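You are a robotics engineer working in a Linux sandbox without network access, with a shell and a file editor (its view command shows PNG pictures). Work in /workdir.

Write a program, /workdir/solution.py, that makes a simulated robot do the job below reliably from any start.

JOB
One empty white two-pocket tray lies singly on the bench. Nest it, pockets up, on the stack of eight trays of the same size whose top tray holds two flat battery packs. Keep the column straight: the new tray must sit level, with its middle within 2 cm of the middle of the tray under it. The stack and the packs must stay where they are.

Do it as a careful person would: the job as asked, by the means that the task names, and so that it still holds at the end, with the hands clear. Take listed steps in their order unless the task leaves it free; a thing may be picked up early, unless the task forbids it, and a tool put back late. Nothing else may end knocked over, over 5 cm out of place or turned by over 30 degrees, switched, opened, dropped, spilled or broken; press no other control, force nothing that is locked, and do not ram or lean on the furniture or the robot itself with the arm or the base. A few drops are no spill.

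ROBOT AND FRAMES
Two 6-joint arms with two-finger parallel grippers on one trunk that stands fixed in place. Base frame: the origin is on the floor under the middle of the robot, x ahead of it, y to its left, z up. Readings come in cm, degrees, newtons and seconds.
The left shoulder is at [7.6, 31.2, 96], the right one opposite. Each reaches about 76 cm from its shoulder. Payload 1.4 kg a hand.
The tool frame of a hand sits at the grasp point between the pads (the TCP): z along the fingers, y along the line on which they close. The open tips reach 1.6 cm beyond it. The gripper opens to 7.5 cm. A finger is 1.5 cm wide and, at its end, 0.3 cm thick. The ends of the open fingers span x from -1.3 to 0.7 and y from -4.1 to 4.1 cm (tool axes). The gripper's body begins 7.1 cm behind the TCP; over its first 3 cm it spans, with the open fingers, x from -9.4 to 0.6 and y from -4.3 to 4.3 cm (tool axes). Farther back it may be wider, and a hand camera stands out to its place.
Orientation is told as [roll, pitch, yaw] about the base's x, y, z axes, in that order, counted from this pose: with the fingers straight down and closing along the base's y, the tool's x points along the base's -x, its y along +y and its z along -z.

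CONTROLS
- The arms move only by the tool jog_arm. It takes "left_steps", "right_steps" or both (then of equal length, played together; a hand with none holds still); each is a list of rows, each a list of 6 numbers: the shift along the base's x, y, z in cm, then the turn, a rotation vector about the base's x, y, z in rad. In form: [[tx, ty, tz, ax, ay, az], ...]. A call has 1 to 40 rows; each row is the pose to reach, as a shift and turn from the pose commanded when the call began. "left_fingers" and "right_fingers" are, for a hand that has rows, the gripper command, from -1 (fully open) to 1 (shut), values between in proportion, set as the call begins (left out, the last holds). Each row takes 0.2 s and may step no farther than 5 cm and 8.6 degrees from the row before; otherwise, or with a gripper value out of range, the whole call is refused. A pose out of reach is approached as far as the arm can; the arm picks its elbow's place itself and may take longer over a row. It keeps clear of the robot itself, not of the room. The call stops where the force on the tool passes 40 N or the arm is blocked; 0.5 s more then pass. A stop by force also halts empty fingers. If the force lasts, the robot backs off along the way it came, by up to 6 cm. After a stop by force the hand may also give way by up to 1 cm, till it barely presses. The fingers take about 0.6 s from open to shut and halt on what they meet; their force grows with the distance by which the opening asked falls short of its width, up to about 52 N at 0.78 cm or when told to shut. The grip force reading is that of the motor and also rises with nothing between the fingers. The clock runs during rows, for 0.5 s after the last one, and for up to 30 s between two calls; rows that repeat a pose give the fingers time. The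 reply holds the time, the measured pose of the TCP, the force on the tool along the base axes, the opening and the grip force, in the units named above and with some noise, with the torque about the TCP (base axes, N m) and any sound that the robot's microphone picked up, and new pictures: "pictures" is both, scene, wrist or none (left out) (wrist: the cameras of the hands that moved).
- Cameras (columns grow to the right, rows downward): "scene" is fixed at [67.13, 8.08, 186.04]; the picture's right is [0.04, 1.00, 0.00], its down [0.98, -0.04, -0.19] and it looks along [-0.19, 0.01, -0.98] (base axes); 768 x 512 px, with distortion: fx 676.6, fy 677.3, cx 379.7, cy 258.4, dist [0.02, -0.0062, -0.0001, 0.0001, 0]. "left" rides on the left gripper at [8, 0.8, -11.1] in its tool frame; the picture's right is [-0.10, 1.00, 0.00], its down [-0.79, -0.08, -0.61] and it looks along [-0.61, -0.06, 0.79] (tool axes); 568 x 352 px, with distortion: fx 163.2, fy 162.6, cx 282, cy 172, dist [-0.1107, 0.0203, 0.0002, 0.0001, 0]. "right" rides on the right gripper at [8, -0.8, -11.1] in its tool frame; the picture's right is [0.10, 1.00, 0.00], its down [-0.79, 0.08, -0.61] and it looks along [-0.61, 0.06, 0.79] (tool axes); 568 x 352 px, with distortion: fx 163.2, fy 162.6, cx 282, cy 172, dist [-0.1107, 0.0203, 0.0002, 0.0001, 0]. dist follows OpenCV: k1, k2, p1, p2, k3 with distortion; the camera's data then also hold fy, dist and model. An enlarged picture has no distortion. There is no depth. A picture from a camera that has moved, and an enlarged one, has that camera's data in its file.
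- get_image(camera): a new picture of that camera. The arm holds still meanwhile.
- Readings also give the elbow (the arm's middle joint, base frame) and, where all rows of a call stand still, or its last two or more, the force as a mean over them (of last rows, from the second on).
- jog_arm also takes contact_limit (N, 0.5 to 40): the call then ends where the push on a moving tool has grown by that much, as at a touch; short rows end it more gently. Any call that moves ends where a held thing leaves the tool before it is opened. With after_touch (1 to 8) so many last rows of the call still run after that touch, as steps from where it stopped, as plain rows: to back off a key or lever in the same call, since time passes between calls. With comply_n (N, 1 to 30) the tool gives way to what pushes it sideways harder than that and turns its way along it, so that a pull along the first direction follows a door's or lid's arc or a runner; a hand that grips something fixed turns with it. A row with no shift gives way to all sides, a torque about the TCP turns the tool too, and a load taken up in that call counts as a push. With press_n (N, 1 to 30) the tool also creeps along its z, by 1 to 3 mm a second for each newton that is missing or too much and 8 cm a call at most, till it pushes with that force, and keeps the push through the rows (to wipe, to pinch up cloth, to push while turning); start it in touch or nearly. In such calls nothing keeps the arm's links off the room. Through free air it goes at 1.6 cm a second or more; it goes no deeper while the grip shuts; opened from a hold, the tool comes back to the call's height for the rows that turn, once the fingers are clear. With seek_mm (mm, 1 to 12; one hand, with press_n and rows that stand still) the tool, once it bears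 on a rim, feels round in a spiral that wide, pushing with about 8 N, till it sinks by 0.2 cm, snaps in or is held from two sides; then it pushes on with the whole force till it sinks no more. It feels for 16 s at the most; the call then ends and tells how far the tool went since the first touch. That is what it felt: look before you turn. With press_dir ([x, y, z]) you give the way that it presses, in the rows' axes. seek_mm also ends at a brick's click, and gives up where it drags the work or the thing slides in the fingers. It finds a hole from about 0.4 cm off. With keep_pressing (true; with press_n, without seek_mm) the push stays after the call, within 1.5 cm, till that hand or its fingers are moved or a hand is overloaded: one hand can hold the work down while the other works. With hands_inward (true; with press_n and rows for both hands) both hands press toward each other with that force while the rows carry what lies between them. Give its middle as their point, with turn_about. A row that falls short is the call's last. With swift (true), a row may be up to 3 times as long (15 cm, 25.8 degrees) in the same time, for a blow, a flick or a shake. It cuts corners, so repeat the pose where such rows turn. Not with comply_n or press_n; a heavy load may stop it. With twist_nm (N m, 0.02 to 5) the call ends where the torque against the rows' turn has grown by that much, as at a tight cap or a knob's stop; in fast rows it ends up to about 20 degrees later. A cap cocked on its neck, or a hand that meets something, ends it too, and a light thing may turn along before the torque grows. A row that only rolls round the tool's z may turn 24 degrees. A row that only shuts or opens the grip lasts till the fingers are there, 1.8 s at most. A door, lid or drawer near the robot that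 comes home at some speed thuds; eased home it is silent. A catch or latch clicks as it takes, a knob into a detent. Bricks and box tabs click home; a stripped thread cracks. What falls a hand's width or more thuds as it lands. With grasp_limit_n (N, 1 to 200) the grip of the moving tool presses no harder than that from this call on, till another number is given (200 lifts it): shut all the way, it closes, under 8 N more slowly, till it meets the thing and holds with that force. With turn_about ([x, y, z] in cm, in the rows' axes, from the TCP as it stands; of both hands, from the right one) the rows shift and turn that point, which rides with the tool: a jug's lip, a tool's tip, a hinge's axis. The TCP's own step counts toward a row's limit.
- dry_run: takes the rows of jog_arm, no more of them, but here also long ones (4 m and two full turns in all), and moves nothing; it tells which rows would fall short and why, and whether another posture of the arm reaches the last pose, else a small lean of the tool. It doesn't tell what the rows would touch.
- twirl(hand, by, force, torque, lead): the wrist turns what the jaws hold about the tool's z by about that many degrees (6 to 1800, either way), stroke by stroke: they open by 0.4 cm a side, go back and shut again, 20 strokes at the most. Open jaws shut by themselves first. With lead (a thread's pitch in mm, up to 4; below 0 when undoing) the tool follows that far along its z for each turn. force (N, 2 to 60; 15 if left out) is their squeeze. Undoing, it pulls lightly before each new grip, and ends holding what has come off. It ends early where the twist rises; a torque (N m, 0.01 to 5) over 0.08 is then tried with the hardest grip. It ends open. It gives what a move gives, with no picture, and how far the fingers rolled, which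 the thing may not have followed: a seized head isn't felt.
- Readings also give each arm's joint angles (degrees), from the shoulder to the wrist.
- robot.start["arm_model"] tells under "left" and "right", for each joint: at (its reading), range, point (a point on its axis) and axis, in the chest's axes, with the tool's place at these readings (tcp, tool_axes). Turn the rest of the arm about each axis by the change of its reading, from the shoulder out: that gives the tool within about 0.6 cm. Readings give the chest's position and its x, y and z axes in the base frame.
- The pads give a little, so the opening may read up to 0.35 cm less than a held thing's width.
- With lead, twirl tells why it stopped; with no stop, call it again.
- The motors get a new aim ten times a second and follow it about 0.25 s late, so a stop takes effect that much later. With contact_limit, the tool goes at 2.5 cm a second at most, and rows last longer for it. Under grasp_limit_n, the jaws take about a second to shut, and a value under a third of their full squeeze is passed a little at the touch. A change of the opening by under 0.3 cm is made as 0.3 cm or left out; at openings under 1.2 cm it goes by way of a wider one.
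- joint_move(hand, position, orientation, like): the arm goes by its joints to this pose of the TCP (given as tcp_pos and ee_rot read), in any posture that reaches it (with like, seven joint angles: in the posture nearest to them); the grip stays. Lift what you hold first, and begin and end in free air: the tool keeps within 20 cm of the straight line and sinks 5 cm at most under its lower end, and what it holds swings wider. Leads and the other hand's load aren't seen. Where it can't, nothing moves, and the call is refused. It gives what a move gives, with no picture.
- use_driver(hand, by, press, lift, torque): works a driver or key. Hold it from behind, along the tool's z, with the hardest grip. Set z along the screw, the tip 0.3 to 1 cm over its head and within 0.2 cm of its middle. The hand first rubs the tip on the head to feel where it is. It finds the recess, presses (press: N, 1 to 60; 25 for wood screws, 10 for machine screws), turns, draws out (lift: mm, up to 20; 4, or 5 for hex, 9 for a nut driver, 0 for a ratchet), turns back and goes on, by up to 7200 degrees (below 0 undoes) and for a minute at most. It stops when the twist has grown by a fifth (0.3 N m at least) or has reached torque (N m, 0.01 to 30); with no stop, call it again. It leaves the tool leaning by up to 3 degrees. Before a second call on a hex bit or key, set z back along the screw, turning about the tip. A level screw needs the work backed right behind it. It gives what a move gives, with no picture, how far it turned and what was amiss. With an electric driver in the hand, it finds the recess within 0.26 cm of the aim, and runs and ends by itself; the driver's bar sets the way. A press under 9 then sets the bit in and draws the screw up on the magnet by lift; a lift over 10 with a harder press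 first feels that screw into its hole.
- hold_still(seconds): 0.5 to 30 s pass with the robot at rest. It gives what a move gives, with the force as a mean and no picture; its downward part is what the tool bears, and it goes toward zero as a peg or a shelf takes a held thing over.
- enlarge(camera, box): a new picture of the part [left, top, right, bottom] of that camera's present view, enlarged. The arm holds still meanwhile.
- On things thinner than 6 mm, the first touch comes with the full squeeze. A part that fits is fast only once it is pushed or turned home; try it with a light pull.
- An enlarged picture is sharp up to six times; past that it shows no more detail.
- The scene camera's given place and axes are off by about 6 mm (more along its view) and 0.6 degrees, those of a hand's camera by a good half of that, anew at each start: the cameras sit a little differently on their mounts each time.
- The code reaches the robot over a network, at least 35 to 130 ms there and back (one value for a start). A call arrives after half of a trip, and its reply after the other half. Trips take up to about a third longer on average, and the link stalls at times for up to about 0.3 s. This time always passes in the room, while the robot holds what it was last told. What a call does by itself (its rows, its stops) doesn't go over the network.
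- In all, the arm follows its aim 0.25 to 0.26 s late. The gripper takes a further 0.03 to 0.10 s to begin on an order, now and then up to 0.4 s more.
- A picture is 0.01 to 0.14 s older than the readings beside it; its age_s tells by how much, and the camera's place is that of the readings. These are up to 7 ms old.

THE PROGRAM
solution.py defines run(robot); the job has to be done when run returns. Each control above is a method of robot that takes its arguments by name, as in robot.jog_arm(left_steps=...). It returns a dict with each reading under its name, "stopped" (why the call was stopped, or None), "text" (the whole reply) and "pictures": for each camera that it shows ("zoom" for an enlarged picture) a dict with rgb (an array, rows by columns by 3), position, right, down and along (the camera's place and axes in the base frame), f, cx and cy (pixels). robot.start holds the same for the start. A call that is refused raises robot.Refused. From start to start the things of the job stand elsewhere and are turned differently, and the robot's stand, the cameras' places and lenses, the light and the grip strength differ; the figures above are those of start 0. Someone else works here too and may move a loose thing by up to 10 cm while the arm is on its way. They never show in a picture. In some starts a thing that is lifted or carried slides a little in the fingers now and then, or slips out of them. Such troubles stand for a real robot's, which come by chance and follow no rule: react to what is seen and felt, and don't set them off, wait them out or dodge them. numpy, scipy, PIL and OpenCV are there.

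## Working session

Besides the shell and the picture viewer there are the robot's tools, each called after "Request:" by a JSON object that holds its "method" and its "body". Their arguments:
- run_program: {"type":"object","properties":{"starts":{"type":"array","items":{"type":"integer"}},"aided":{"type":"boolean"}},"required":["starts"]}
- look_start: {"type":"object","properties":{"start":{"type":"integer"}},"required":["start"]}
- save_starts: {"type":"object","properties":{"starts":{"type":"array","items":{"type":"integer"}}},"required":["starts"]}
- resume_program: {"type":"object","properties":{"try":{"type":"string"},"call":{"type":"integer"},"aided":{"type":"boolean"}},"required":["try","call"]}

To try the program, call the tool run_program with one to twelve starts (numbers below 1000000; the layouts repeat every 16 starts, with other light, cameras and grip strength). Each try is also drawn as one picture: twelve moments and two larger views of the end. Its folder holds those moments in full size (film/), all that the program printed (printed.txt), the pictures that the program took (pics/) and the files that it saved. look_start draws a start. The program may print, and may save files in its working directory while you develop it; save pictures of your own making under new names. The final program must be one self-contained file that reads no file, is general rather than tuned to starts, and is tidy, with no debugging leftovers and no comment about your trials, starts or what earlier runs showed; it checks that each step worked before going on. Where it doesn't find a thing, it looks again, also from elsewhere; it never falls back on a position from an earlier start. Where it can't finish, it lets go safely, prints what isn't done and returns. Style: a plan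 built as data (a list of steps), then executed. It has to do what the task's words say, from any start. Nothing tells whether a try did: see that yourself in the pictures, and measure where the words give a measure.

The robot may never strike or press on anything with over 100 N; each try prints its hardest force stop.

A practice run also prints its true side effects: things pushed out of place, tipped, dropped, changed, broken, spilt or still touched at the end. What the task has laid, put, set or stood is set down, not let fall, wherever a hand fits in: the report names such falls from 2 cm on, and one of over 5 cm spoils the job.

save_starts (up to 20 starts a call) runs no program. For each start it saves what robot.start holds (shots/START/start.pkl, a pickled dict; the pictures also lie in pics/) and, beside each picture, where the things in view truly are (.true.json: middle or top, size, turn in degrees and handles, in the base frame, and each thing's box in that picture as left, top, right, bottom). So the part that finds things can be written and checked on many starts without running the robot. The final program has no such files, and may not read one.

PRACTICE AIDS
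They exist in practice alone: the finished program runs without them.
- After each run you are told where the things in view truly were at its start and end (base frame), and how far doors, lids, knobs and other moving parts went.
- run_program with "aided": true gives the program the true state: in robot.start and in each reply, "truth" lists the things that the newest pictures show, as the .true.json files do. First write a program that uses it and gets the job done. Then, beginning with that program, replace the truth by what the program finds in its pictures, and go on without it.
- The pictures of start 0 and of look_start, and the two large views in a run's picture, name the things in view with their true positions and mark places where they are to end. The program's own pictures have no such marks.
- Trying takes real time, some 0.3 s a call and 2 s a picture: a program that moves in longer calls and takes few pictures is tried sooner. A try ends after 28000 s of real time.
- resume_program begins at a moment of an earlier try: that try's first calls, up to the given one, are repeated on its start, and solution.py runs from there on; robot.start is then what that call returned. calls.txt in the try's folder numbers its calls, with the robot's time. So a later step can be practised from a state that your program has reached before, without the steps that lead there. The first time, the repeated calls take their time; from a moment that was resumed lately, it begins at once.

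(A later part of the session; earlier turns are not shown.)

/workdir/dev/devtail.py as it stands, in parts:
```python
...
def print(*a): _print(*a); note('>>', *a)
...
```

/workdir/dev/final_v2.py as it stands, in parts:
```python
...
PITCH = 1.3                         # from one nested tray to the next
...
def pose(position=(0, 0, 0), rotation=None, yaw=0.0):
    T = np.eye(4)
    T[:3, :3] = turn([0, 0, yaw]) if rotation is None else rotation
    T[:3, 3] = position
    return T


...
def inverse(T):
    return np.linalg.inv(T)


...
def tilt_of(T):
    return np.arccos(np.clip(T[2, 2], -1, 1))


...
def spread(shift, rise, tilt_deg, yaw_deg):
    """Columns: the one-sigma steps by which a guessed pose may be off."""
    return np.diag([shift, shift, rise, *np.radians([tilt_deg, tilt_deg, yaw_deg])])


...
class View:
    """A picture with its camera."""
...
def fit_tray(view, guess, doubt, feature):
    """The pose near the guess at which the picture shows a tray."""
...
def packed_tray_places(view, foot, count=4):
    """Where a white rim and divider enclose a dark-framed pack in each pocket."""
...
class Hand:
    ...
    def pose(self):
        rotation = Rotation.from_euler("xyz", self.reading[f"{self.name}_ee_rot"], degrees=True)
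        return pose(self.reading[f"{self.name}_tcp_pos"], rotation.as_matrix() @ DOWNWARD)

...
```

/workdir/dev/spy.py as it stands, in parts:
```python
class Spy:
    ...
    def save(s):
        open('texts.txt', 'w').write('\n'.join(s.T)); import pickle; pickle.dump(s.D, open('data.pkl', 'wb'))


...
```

```bash
cd /workdir && cat > dev/endcheck.py <<'E'
import sys,json,glob,os
sys.path.insert(0,'/workdir/dev')
from final_v2 import *
from PIL import Image, ImageDraw
def load(f):
    j=json.load(open(f[:-4]+'.json')); j['rgb']=np.array(Image.open(f).convert('RGB')); return View(j)
tiles=[]
for d in sorted(glob.glob(f'/workdir/runs/{sys.argv[1]}_start*')):
    z=sorted(glob.glob(d+'/pics/*_zoom.png')); ov=load(sorted(glob.glob(d+'/pics/*_scene.png'))[1])
    f0=max((fit_tray(load(z[0]),pl,spread(1.5,1,.7,2),Section) for pl in packed_tray_places(ov,85.1)),key=lambda f:f.found.sum())
    st=fit_tray(load(z[1]),f0.pose,spread(.3,.5,.6,.6),Section).pose
    seat=st@pose([0,0,PITCH]); f=fit_tray(load(z[-1]),seat,spread(.5,.5,1,1),Section); rel=inverse(seat)@f.pose
    print(d.split('start')[1],f.found.sum(),'offset',rel[:3,3].round(2),'tilt',np.degrees(tilt_of(rel)).round(2),'printed:',open(d+'/printed.txt').read().count('Warn'),'warnings')
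    im=Image.open(z[-1]).convert('RGB'); im.thumbnail((330,330)); ImageDraw.Draw(im).text((4,4),d.split('start')[1],fill='yellow'); tiles.append(im)
M=Image.new('RGB',(330*4,300*((len(tiles)+3)//4)))
for i,t in enumerate(tiles): M.paste(t,(330*(i%4),300*(i//4)))
M.save(f'/workdir/pics/ends{sys.argv[1]}.png')
E
python3 dev/endcheck.py 029
```

```text
108 46 offset [-0.16 -0.1   0.06] tilt 0.2 printed: 0 warnings
109 46 offset [-0.14 -0.01  0.04] tilt 0.22 printed: 0 warnings
110 46 offset [-0.08 -0.07 -0.  ] tilt 0.35 printed: 0 warnings
111 46 offset [-0.19 -0.04  0.06] tilt 0.19 printed: 0 warnings
112 46 offset [-0.19  0.01 -0.  ] tilt 0.33 printed: 0 warnings
113 46 offset [-0.16 -0.05  0.05] tilt 0.38 printed: 0 warnings
114 46 offset [-0.03 -0.01  0.03] tilt 0.31 printed: 0 warnings
115 46 offset [-0.19 -0.06  0.03] tilt 0.29 printed: 0 warnings
120 46 offset [-0.16  0.05  0.04] tilt 0.29 printed: 0 warnings
133 46 offset [ 0.15 -0.05  0.05] tilt 0.18 printed: 0 warnings
```

View /workdir/pics/ends029.png

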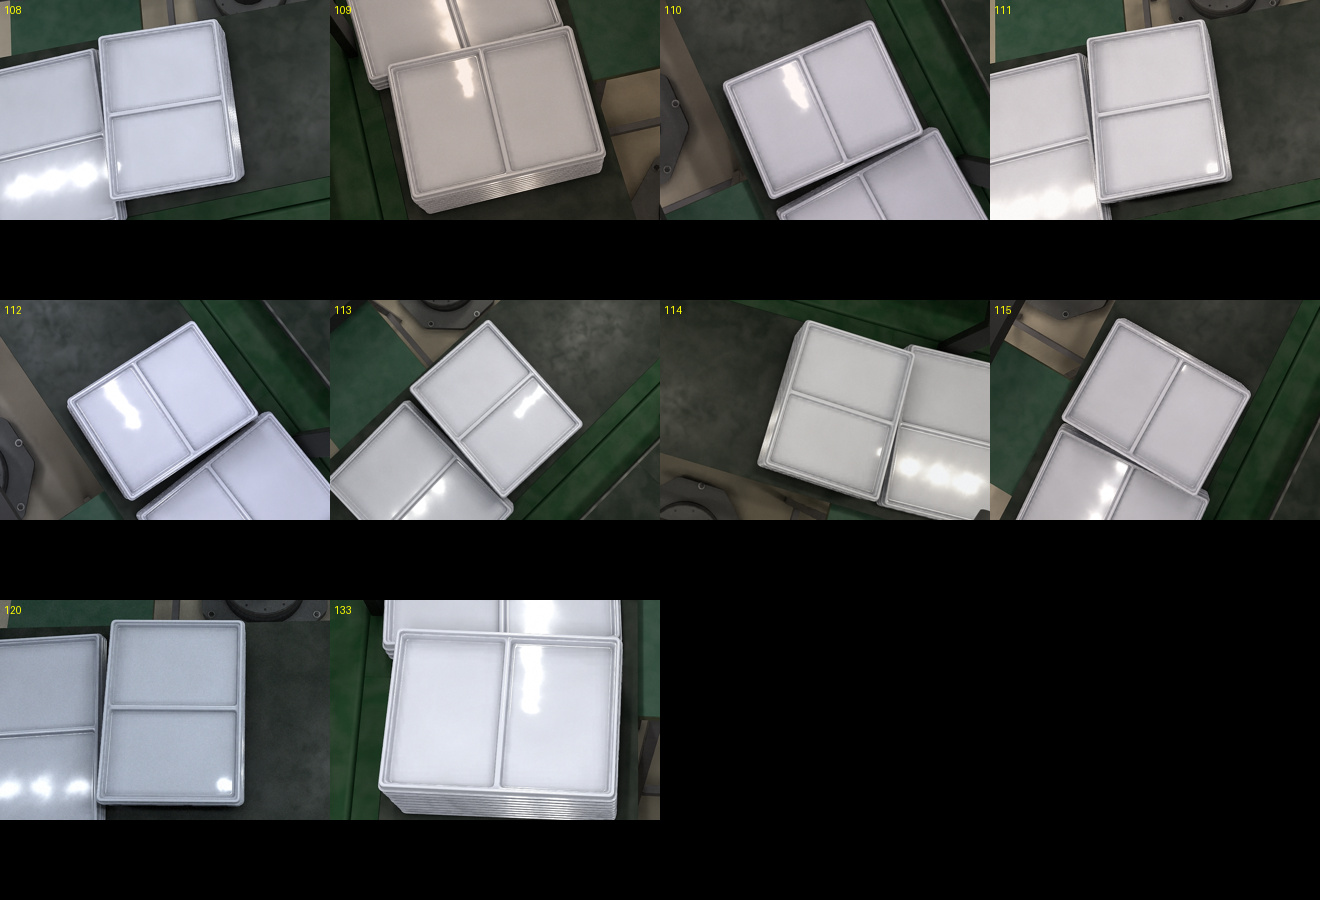

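Request:
{"method": "run_program", "body": {"starts": [212,214,215,217,218,219,224,227,232,237]}}

```text
start 212: the program ran to its end; ended at 172 s after 139 calls; force stops 0; side effects: none; picture: runs/030_start212/film.png
truly, at the start (base frame, cm): side tray middle [48.4, 33.9, 76.8], turned -90.0 degrees; left tray middle [55.4, -18.7, 85.9], turned -92.0 degrees; plain battery pack middle [44.6, -17.1, 85.7], turned -92.0 degrees; laid tape strip middle [48.4, -22.5, 86.0], turned -92.0 degrees; battery tray middle [55.4, -18.7, 84.6], turned -92.0 degrees; battery tray middle [55.3, -18.7, 83.3], turned -92.0 degrees; battery tray middle [55.4, -18.7, 82.0], turned -92.0 degrees; battery tray middle [55.3, -18.7, 80.7], turned -92.0 degrees; battery tray middle [55.2, -18.7, 79.4], turned -91.0 degrees; battery tray middle [55.2, -18.7, 78.1], turned -92.0 degrees; plain battery pack middle [61.0, -19.3, 85.7], turned -92.0 degrees; battery tray middle [55.2, -18.7, 76.8], turned -92.0 degrees; laid tape strip middle [64.8, -24.6, 86.0], turned -92.0 degrees; lead of pack b one zero one middle [67.0, -26.9, 85.6], turned to -0.8 degrees (shut 0.0, open 90.0)
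truly, at the end (base frame, cm): side tray middle [55.3, -18.7, 87.3], turned -92.0 degrees; left tray middle [55.4, -18.7, 85.9], turned -92.0 degrees; laid tape strip middle [48.4, -22.5, 86.0], turned -92.0 degrees; plain battery pack middle [44.6, -17.1, 85.7], turned -92.0 degrees; battery tray middle [55.4, -18.7, 84.6], turned -92.0 degrees; battery tray middle [55.3, -18.7, 83.3], turned -92.0 degrees; battery tray middle [55.4, -18.7, 82.0], turned -92.0 degrees; large tray middle [57.9, -48.1, 79.5], turned -88.0 degrees; battery tray middle [55.3, -18.7, 80.7], turned -92.0 degrees; large battery tray middle [57.8, -48.0, 78.1], turned -87.0 degrees; battery tray middle [55.2, -18.7, 79.4], turned -91.0 degrees
truly, parts that move: lead of pack b one zero one turns from 0 (shut) to 90 (open) degrees: -0.8 at the start, -0.8 to -0.8 on the way, -0.8 at the end; lead of pack b one zero two turns from 0 (shut) to 90 (open) degrees: -0.8 at the start, -0.8 to -0.8 on the way, -0.8 at the end
Could not carry the tray into the right hand's reach: stopped in row 10 (left hand): the held thing left the tool; the commanded pose is now the measured one.
Could not carry the tray into the right hand's reach: stopped in row 5 (left hand): the held thing left the tool; the commanded pose is now the measured one.
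The tray is nested on the stack.

start 214: the program ran to its end; ended at 131 s after 104 calls; force stops 0; side effects: none; picture: runs/030_start214/film.png
truly, at the start (base frame, cm): side tray middle [58.2, 24.6, 76.8], turned -90.0 degrees; left tray middle [50.4, -18.7, 85.9], turned -92.0 degrees; plain battery pack middle [39.6, -17.2, 85.7], turned -92.0 degrees; laid tape strip middle [43.4, -22.5, 86.0], turned -92.0 degrees; battery tray middle [50.4, -18.7, 84.6], turned -92.0 degrees; battery tray middle [50.3, -18.7, 83.3], turned -92.0 degrees; battery tray middle [50.4, -18.7, 82.0], turned -92.0 degrees; battery tray middle [50.3, -18.7, 80.7], turned -92.0 degrees; battery tray middle [50.2, -18.7, 79.4], turned -91.0 degrees; battery tray middle [50.1, -18.7, 78.1], turned -92.0 degrees; plain battery pack middle [56.0, -19.3, 85.7], turned -92.0 degrees; battery tray middle [50.2, -18.7, 76.8], turned -92.0 degrees; laid tape strip middle [59.8, -24.6, 86.0], turned -92.0 degrees; lead of pack b one zero one middle [62.0, -26.9, 85.6], turned to -0.8 degrees (shut 0.0, open 90.0)
truly, at the end (base frame, cm): side tray middle [50.6, -18.7, 87.3], turned -92.0 degrees; left tray middle [50.5, -18.7, 85.9], turned -92.0 degrees; battery tray middle [50.4, -18.7, 84.6], turned -92.0 degrees; battery tray middle [50.3, -18.7, 83.3], turned -92.0 degrees; large tray middle [52.9, -48.1, 79.5], turned -88.0 degrees; battery tray middle [50.4, -18.7, 82.0], turned -92.0 degrees; large battery tray middle [52.8, -48.0, 78.1], turned -87.0 degrees; battery tray middle [50.3, -18.7, 80.7], turned -92.0 degrees; large battery tray middle [52.7, -48.0, 76.8], turned -88.0 degrees; battery tray middle [50.2, -18.7, 79.4], turned -91.0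 degrees; battery tray middle [50.2, -18.7, 78.1], turned -92.0 degrees; plain battery pack middle [56.0, -19.3, 85.7], turned -92.0 degrees; battery tray middle [50.2, -18.7, 76.8], turned -92.0 degrees
truly, parts that move: lead of pack b one zero one turns from 0 (shut) to 90 (open) degrees: -0.8 at the start, -0.8 to -0.8 on the way, -0.8 at the end; lead of pack b one zero two turns from 0 (shut) to 90 (open) degrees: -0.8 at the start, -0.8 to -0.8 on the way, -0.8 at the end
Could not carry the tray into the right hand's reach: stopped in row 10 (left hand): the held thing left the tool; the commanded pose is now the measured one.
The tray is nested on the stack.

start 215: the program ran to its end; ended at 129 s after 111 calls; force stops 0; side effects: none; picture: runs/030_start215/film.png
truly, at the start (base frame, cm): side tray middle [55.1, 18.2, 76.8], turned -90.0 degrees; left tray middle [55.4, -18.7, 85.9], turned -92.0 degrees; plain battery pack middle [44.6, -17.1, 85.7], turned -92.0 degrees; laid tape strip middle [48.4, -22.5, 86.0], turned -92.0 degrees; lead of pack b one zero two middle [50.7, -24.8, 85.6], turned to -0.8 degrees (shut 0.0, open 90.0); battery tray middle [55.4, -18.7, 84.6], turned -92.0 degrees; battery tray middle [55.3, -18.7, 83.3], turned -92.0 degrees; battery tray middle [55.4, -18.7, 82.0], turned -92.0 degrees; battery tray middle [55.3, -18.7, 80.7], turned -92.0 degrees; battery tray middle [55.2, -18.7, 79.4], turned -91.0 degrees; battery tray middle [55.2, -18.7, 78.1], turned -92.0 degrees; battery tray middle [55.2, -18.7, 76.8], turned -92.0 degrees; plain battery pack middle [61.0, -19.3, 85.7], turned -92.0 degrees; laid tape strip middle [64.8, -24.6, 86.0], turned -92.0 degrees
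truly, at the end (base frame, cm): side tray middle [55.2, -18.8, 87.3], turned -92.0 degrees; left tray middle [55.4, -18.7, 85.9], turned -92.0 degrees; battery tray middle [55.4, -18.7, 84.6], turned -92.0 degrees; battery tray middle [55.3, -18.7, 83.3], turned -92.0 degrees; battery tray middle [55.4, -18.7, 82.0], turned -92.0 degrees; large tray middle [57.9, -48.1, 79.5], turned -88.0 degrees; battery tray middle [55.3, -18.7, 80.7], turned -92.0 degrees; large battery tray middle [57.8, -48.0, 78.1], turned -87.0 degrees; battery tray middle [55.2, -18.7, 79.4], turned -91.0 degrees
truly, parts that move: lead of pack b one zero two turns from 0 (shut) to 90 (open) degrees: -0.8 at the start, -0.8 to -0.8 on the way, -0.8 at the end; lead of pack b one zero one turns from 0 (shut) to 90 (open) degrees: -0.8 at the start, -0.8 to -0.8 on the way, -0.8 at the end
The tray is nested on the stack.

start 217: the program ran to its end; ended at 73 s after 64 calls; force stops 0; side effects: none; picture: runs/030_start217/film.png
truly, at the start (base frame, cm): side tray middle [53.5, 15.6, 76.8], turned -90.0 degrees; left tray middle [60.4, -23.7, 85.9], turned -92.0 degrees; plain battery pack middle [49.6, -22.2, 85.7], turned -92.0 degrees; laid tape strip middle [53.4, -27.5, 86.0], turned -92.0 degrees; lead of pack b one zero two middle [55.7, -29.8, 85.6], turned to -0.8 degrees (shut 0.0, open 90.0); battery tray middle [60.4, -23.7, 84.6], turned -92.0 degrees; battery tray middle [60.3, -23.7, 83.3], turned -92.0 degrees; battery tray middle [60.4, -23.7, 82.0], turned -92.0 degrees; battery tray middle [60.3, -23.7, 80.7], turned -92.0 degrees; battery tray middle [60.2, -23.7, 79.4], turned -91.0 degrees; battery tray middle [60.1, -23.7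, 78.1], turned -92.0 degrees; battery tray middle [60.2, -23.7, 76.8], turned -92.0 degrees; plain battery pack middle [66.0, -24.3, 85.7], turned -92.0 degrees
truly, at the end (base frame, cm): side tray middle [60.2, -23.7, 87.3], turned -92.0 degrees; left tray middle [60.4, -23.7, 85.9], turned -92.0 degrees; plain battery pack middle [49.6, -22.2, 85.7], turned -92.0 degrees; laid tape strip middle [53.4, -27.5, 86.0], turned -92.0 degrees; battery tray middle [60.4, -23.7, 84.6], turned -92.0 degrees
truly, parts that move: lead of pack b one zero two turns from 0 (shut) to 90 (open) degrees: -0.8 at the start, -0.8 to -0.8 on the way, -0.8 at the end; lead of pack b one zero one turns from 0 (shut) to 90 (open) degrees: -0.8 at the start, -0.8 to -0.8 on the way, -0.8 at the end
The tray is nested on the stack.

start 218: the program ran to its end; ended at 83 s after 78 calls; force stops 0; side effects: none; picture: runs/030_start218/film.png
truly, at the start (base frame, cm): side tray middle [50.6, 17.8, 76.8], turned -90.0 degrees; left tray middle [55.4, -18.7, 85.9], turned -92.0 degrees; plain battery pack middle [44.6, -17.2, 85.7], turned -92.0 degrees; laid tape strip middle [48.4, -22.5, 86.0], turned -92.0 degrees; lead of pack b one zero two middle [50.7, -24.8, 85.6], turned to -0.8 degrees (shut 0.0, open 90.0); battery tray middle [55.4, -18.7, 84.6], turned -92.0 degrees; battery tray middle [55.3, -18.7, 83.3], turned -92.0 degrees; battery tray middle [55.4, -18.7, 82.0], turned -92.0 degrees; battery tray middle [55.3, -18.7, 80.7], turned -92.0 degrees; battery tray middle [55.2, -18.7, 79.4], turned -91.0 degrees; battery tray middle [55.1, -18.7, 78.1], turned -92.0 degrees; battery tray middle [55.2, -18.7, 76.8], turned -92.0 degrees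; plain battery pack middle [61.0, -19.3, 85.7], turned -92.0 degrees; laid tape strip middle [64.8, -24.6, 86.0], turned -92.0 degrees; lead of pack b one zero one middle [67.0, -26.9, 85.6], turned to -0.8 degrees (shut 0.0, open 90.0)
truly, at the end (base frame, cm): side tray middle [55.3, -18.8, 87.3], turned -92.0 degrees; left tray middle [55.4, -18.7, 85.9], turned -92.0 degrees; laid tape strip middle [48.4, -22.5, 86.0], turned -92.0 degrees; plain battery pack middle [44.6, -17.2, 85.7], turned -92.0 degrees; battery tray middle [55.4, -18.7, 84.6], turned -92.0 degrees; battery tray middle [55.3, -18.7, 83.3], turned -92.0 degrees; battery tray middle [55.4, -18.7, 82.0], turned -92.0 degrees; large tray middle [57.9, -48.1, 79.5], turned -88.0 degrees; battery tray middle [55.3, -18.7, 80.7], turned -92.0 degrees; large battery tray middle [57.8, -48.0, 78.1], turned -87.0 degrees; battery tray middle [55.2, -18.7, 79.4], turned -91.0 degrees
truly, parts that move: lead of pack b one zero two turns from 0 (shut) to 90 (open) degrees: -0.8 at the start, -0.8 to -0.8 on the way, -0.8 at the end; lead of pack b one zero one turns from 0 (shut) to 90 (open) degrees: -0.8 at the start, -0.9 to -0.8 on the way, -0.9 at the end
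The tray is nested on the stack.

start 219: the program ran to its end; ended at 115 s after 104 calls; force stops 0; side effects: none; picture: runs/030_start219/film.png
truly, at the start (base frame, cm): side tray middle [57.9, 20.5, 76.8], turned -90.0 degrees; left tray middle [65.4, -18.7, 85.9], turned -92.0 degrees; plain battery pack middle [54.6, -17.2, 85.7], turned -92.0 degrees; laid tape strip middle [58.4, -22.5, 86.0], turned -92.0 degrees; lead of pack b one zero two middle [60.7, -24.8, 85.6], turned to -0.8 degrees (shut 0.0, open 90.0); battery tray middle [65.4, -18.7, 84.6], turned -92.0 degrees; battery tray middle [65.3, -18.7, 83.3], turned -92.0 degrees; battery tray middle [65.4, -18.7, 82.0], turned -92.0 degrees; battery tray middle [65.3, -18.7, 80.7], turned -92.0 degrees; battery tray middle [65.2, -18.7, 79.4], turned -91.0 degrees; battery tray middle [65.1, -18.7, 78.1], turned -92.0 degrees; battery tray middle [65.2, -18.7, 76.8], turned -92.0 degrees; plain battery pack middle [71.0, -19.3, 85.7], turned -92.0 degrees
truly, at the end (base frame, cm): side tray middle [65.3, -18.8, 87.3], turned -92.0 degrees; left tray middle [65.4, -18.7, 85.9], turned -92.0 degrees; plain battery pack middle [54.6, -17.2, 85.7], turned -92.0 degrees; laid tape strip middle [58.4, -22.5, 86.0], turned -92.0 degrees
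truly, parts that move: lead of pack b one zero two turns from 0 (shut) to 90 (open) degrees: -0.8 at the start, -0.8 to -0.8 on the way, -0.8 at the end; lead of pack b one zero one turns from 0 (shut) to 90 (open) degrees: -0.8 at the start, -0.8 to -0.8 on the way, -0.8 at the end
The tray is nested on the stack.

start 224: the program ran to its end; ended at 144 s after 113 calls; force stops 0; side effects: none; picture: runs/030_start224/film.png
truly, at the start (base frame, cm): side tray middle [60.7, 27.2, 76.8], turned -90.0 degrees; left tray middle [55.4, -18.7, 85.9], turned -92.0 degrees; plain battery pack middle [44.6, -17.2, 85.7], turned -92.0 degrees; laid tape strip middle [48.4, -22.5, 86.0], turned -92.0 degrees; lead of pack b one zero two middle [50.7, -24.8, 85.6], turned to -0.8 degrees (shut 0.0, open 90.0); battery tray middle [55.4, -18.7, 84.6], turned -92.0 degrees; battery tray middle [55.3, -18.7, 83.3], turned -92.0 degrees; battery tray middle [55.4, -18.7, 82.0], turned -92.0 degrees; battery tray middle [55.3, -18.7, 80.7], turned -92.0 degrees; battery tray middle [55.2, -18.7, 79.4], turned -91.0 degrees; battery tray middle [55.1, -18.7, 78.1], turned -92.0 degrees; plain battery pack middle [61.0, -19.3, 85.7], turned -92.0 degrees; battery tray middle [55.2, -18.7, 76.8], turned -92.0 degrees; laid tape strip middle [64.8, -24.6, 86.0], turned -92.0 degrees; lead of pack b one zero one middle [67.0, -26.9, 85.6], turned to -0.8 degrees (shut 0.0, open 90.0)
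truly, at the end (base frame, cm): side tray middle [55.4, -18.8, 87.3], turned -92.0 degrees; left tray middle [55.4, -18.7, 85.9], turned -92.0 degrees; battery tray middle [55.4, -18.7, 84.6], turned -92.0 degrees; battery tray middle [55.3, -18.7, 83.3], turned -92.0 degrees; battery tray middle [55.4, -18.7, 82.0], turned -92.0 degrees; large tray middle [57.9, -48.1, 79.5], turned -88.0 degrees; battery tray middle [55.3, -18.7, 80.7], turned -92.0 degrees; large battery tray middle [57.8, -48.0, 78.1], turned -87.0 degrees; battery tray middle [55.2, -18.7, 79.4], turned -91.0 degrees
truly, parts that move: lead of pack b one zero two turns from 0 (shut) to 90 (open) degrees: -0.8 at the start, -0.8 to -0.8 on the way, -0.8 at the end; lead of pack b one zero one turns from 0 (shut) to 90 (open) degrees: -0.8 at the start, -0.8 to -0.8 on the way, -0.8 at the end
The tray is nested on the stack.

start 227: the program ran to its end; ended at 106 s after 94 calls; force stops 0; side effects: none; picture: runs/030_start227/film.png
truly, at the start (base frame, cm): side tray middle [48.4, 18.3, 76.8], turned -90.0 degrees; left tray middle [55.4, -18.7, 85.9], turned -92.0 degrees; plain battery pack middle [44.6, -17.2, 85.7], turned -92.0 degrees; laid tape strip middle [48.4, -22.5, 86.0], turned -92.0 degrees; battery tray middle [55.4, -18.7, 84.6], turned -92.0 degrees; battery tray middle [55.3, -18.7, 83.3], turned -92.0 degrees; battery tray middle [55.4, -18.7, 82.0], turned -92.0 degrees; battery tray middle [55.3, -18.7, 80.7], turned -92.0 degrees; battery tray middle [55.2, -18.7, 79.4], turned -91.0 degrees; battery tray middle [55.1, -18.7, 78.1], turned -92.0 degrees; battery tray middle [55.2, -18.7, 76.8], turned -92.0 degrees; plain battery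 pack middle [61.0, -19.3, 85.7], turned -92.0 degrees; laid tape strip middle [64.8, -24.6, 86.0], turned -92.0 degrees; lead of pack b one zero one middle [67.0, -26.9, 85.6], turned to -0.8 degrees (shut 0.0, open 90.0)
truly, at the end (base frame, cm): side tray middle [55.2, -18.7, 87.3], turned -92.0 degrees; left tray middle [55.4, -18.7, 85.9], turned -92.0 degrees; laid tape strip middle [48.4, -22.5, 86.0], turned -92.0 degrees; plain battery pack middle [44.6, -17.2, 85.7], turned -92.0 degrees; battery tray middle [55.4, -18.7, 84.6], turned -92.0 degrees; battery tray middle [55.3, -18.7, 83.3], turned -92.0 degrees; battery tray middle [55.4, -18.7, 82.0], turned -92.0 degrees; large tray middle [57.9, -48.1, 79.5], turned -88.0 degrees; battery tray middle [55.3, -18.7, 80.7], turned -92.0 degrees; large battery tray middle [57.8, -48.0, 78.1], turned -87.0 degrees; battery tray middle [55.2, -18.7, 79.4], turned -91.0 degrees
truly, parts that move: lead of pack b one zero one turns from 0 (shut) to 90 (open) degrees: -0.8 at the start, -0.8 to -0.8 on the way, -0.8 at the end; lead of pack b one zero two turns from 0 (shut) to 90 (open) degrees: -0.8 at the start, -0.8 to -0.8 on the way, -0.8 at the end
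Could not reach for the tray: the tray is no longer where it was seen.
The tray is nested on the stack.

start 232: the program ran to its end; ended at 150 s after 128 calls; force stops 0; side effects: none; picture: runs/030_start232/film.png
truly, at the start (base frame, cm): side tray middle [63.4, 19.3, 76.8], turned -90.0 degrees; left tray middle [60.4, -18.7, 85.9], turned -92.0 degrees; plain battery pack middle [49.6, -17.2, 85.7], turned -92.0 degrees; laid tape strip middle [53.4, -22.5, 86.0], turned -92.0 degrees; lead of pack b one zero two middle [55.7, -24.8, 85.6], turned to -0.8 degrees (shut 0.0, open 90.0); battery tray middle [60.4, -18.7, 84.6], turned -92.0 degrees; battery tray middle [60.3, -18.7, 83.3], turned -92.0 degrees; battery tray middle [60.4, -18.7, 82.0], turned -92.0 degrees; battery tray middle [60.3, -18.7, 80.7], turned -92.0 degrees; battery tray middle [60.2, -18.7, 79.4], turned -91.0 degrees; battery tray middle [60.1, -18.7, 78.1], turned -92.0 degrees; battery tray middle [60.2, -18.7, 76.8], turned -92.0 degrees; plain battery pack middle [66.0, -19.3, 85.7], turned -92.0 degrees; laid tape strip middle [69.8, -24.6, 86.0], turned -92.0 degrees
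truly, at the end (base frame, cm): side tray middle [60.4, -18.7, 87.3], turned -92.0 degrees; left tray middle [60.4, -18.7, 85.9], turned -92.0 degrees
truly, parts that move: lead of pack b one zero two turns from 0 (shut) to 90 (open) degrees: -0.8 at the start, -0.8 to -0.8 on the way, -0.8 at the end; lead of pack b one zero one turns from 0 (shut) to 90 (open) degrees: -0.8 at the start, -0.8 to -0.8 on the way, -0.8 at the end
The tray is nested on the stack.

start 237: the program ran to its end; ended at 160 s after 134 calls; force stops 0; side effects: none; picture: runs/030_start237/film.png
truly, at the start (base frame, cm): side tray middle [57.2, 24.8, 76.8], turned -90.0 degrees; left tray middle [55.4, -18.7, 85.9], turned -92.0 degrees; plain battery pack middle [44.6, -17.2, 85.7], turned -92.0 degrees; laid tape strip middle [48.4, -22.5, 86.0], turned -92.0 degrees; lead of pack b one zero two middle [50.7, -24.8, 85.6], turned to -0.8 degrees (shut 0.0, open 90.0); battery tray middle [55.4, -18.7, 84.6], turned -92.0 degrees; battery tray middle [55.3, -18.7, 83.3], turned -92.0 degrees; battery tray middle [55.4, -18.7, 82.0], turned -92.0 degrees; battery tray middle [55.3, -18.7, 80.7], turned -92.0 degrees; battery tray middle [55.2, -18.7, 79.4], turned -91.0 degrees; battery tray middle [55.1, -18.7, 78.1], turned -92.0 degrees; battery tray middle [55.2, -18.7, 76.8], turned -92.0 degrees; plain battery pack middle [61.0, -19.3, 85.7], turned -92.0 degrees; laid tape strip middle [64.8, -24.6, 86.0], turned -92.0 degrees
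truly, at the end (base frame, cm): side tray middle [55.3, -18.8, 87.3], turned -92.0 degrees; left tray middle [55.4, -18.7, 85.9], turned -92.0 degrees; laid tape strip middle [48.4, -22.5, 86.0], turned -92.0 degrees; plain battery pack middle [44.6, -17.2, 85.7], turned -92.0 degrees; battery tray middle [55.4, -18.7, 84.6], turned -92.0 degrees; battery tray middle [55.3, -18.7, 83.3], turned -92.0 degrees; large tray middle [57.9, -48.1, 79.5], turned -88.0 degrees; battery tray middle [55.4, -18.7, 82.0], turned -92.0 degrees; large battery tray middle [57.8, -48.0, 78.1], turned -87.0 degrees; battery tray middle [55.3, -18.7, 80.7], turned -92.0 degrees
truly, parts that move: lead of pack b one zero two turns from 0 (shut) to 90 (open) degrees: -0.8 at the start, -0.8 to -0.8 on the way, -0.8 at the end; lead of pack b one zero one turns from 0 (shut) to 90 (open) degrees: -0.8 at the start, -0.8 to -0.8 on the way, -0.8 at the end
Could not carry the tray into the right hand's reach: stopped in row 7 (left hand): the held thing left the tool; the commanded pose is now the measured one.
The tray is nested on the stack.
```

```bash
cd /workdir && python3 dev/endcheck.py 030 && cmp solution.py dev/final_v2.py && cmp solution.py runs/030_start237/solution.py && echo same; grep -nE "^import|^from|open\(|truth|note\(" solution.py; grep -c "left the tool" runs/029_start*/printed.txt runs/030_start*/printed.txt | grep -v ":0"; grep -l "no longer" runs/029_start*/printed.txt runs/030_start*/printed.txt
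```

```text
212 46 offset [-0.13 -0.01  0.01] tilt 0.25 printed: 0 warnings
214 46 offset [ 0.24 -0.03  0.03] tilt 0.23 printed: 0 warnings
215 46 offset [-0.16 -0.09  0.05] tilt 0.2 printed: 0 warnings
217 46 offset [-0.18  0.01 -0.01] tilt 0.24 printed: 0 warnings
218 46 offset [-0.16 -0.03  0.04] tilt 0.41 printed: 0 warnings
219 46 offset [-0.11 -0.03  0.  ] tilt 0.24 printed: 0 warnings
224 46 offset [-0.03 -0.07  0.05] tilt 0.24 printed: 0 warnings
227 46 offset [-0.12 -0.05  0.01] tilt 0.25 printed: 0 warnings
232 46 offset [-0.05  0.01  0.04] tilt 0.45 printed: 0 warnings
237 46 offset [-0.08 -0.05  0.01] tilt 0.25 printed: 0 warnings
same
6:from contextlib import suppress
7:from dataclasses import dataclass
9:import cv2
10:import numpy as np
11:from scipy import ndimage
12:from scipy.spatial.transform import Rotation
runs/029_start110/printed.txt:1
runs/030_start212/printed.txt:2
runs/030_start214/printed.txt:1
runs/030_start237/printed.txt:1
runs/029_start114/printed.txt
runs/029_start133/printed.txt
runs/030_start227/printed.txt
```

View /workdir/runs/030_start212/film.png

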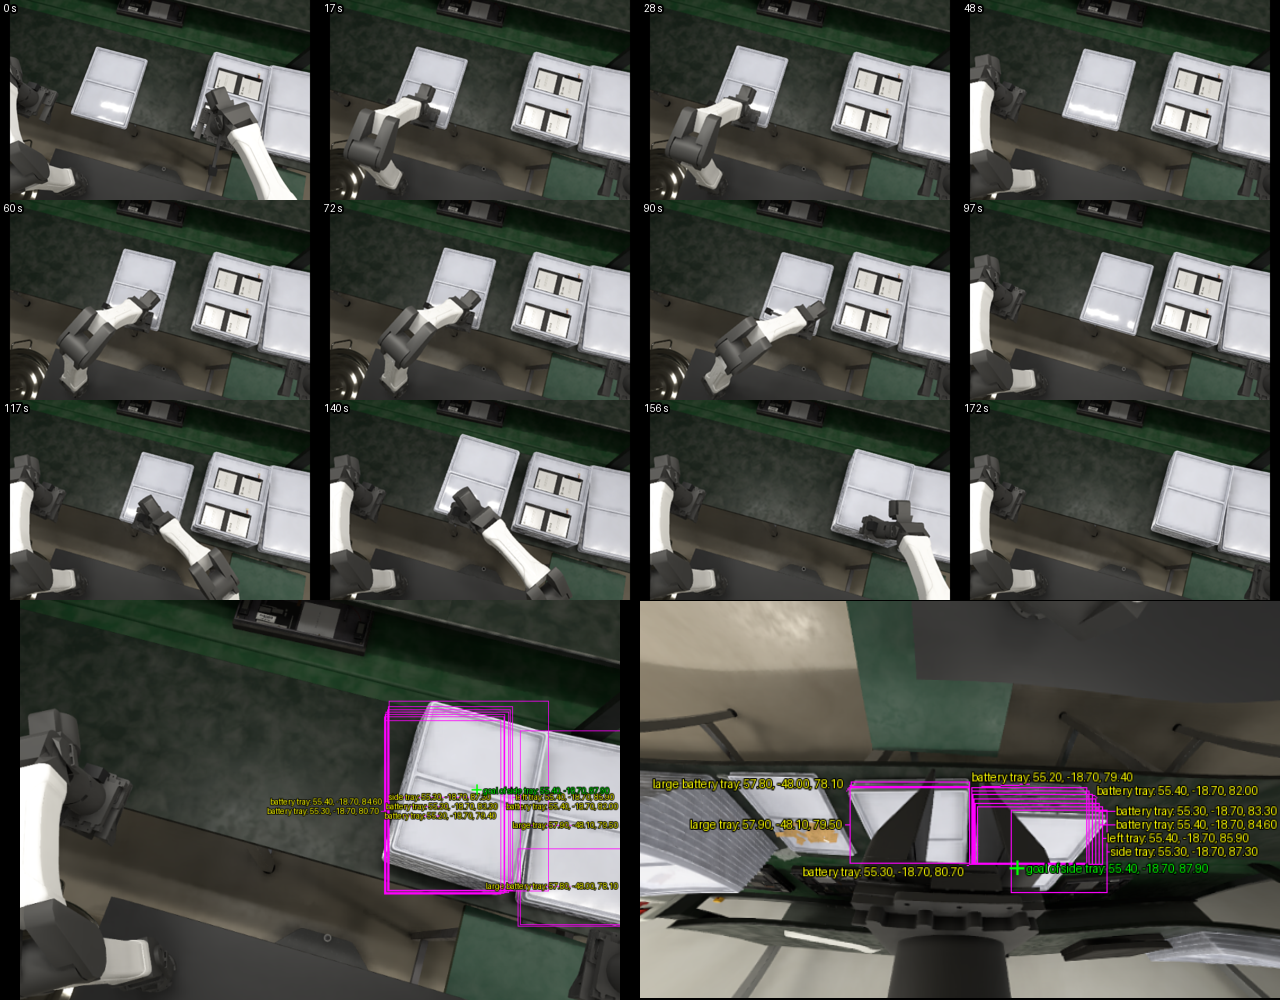

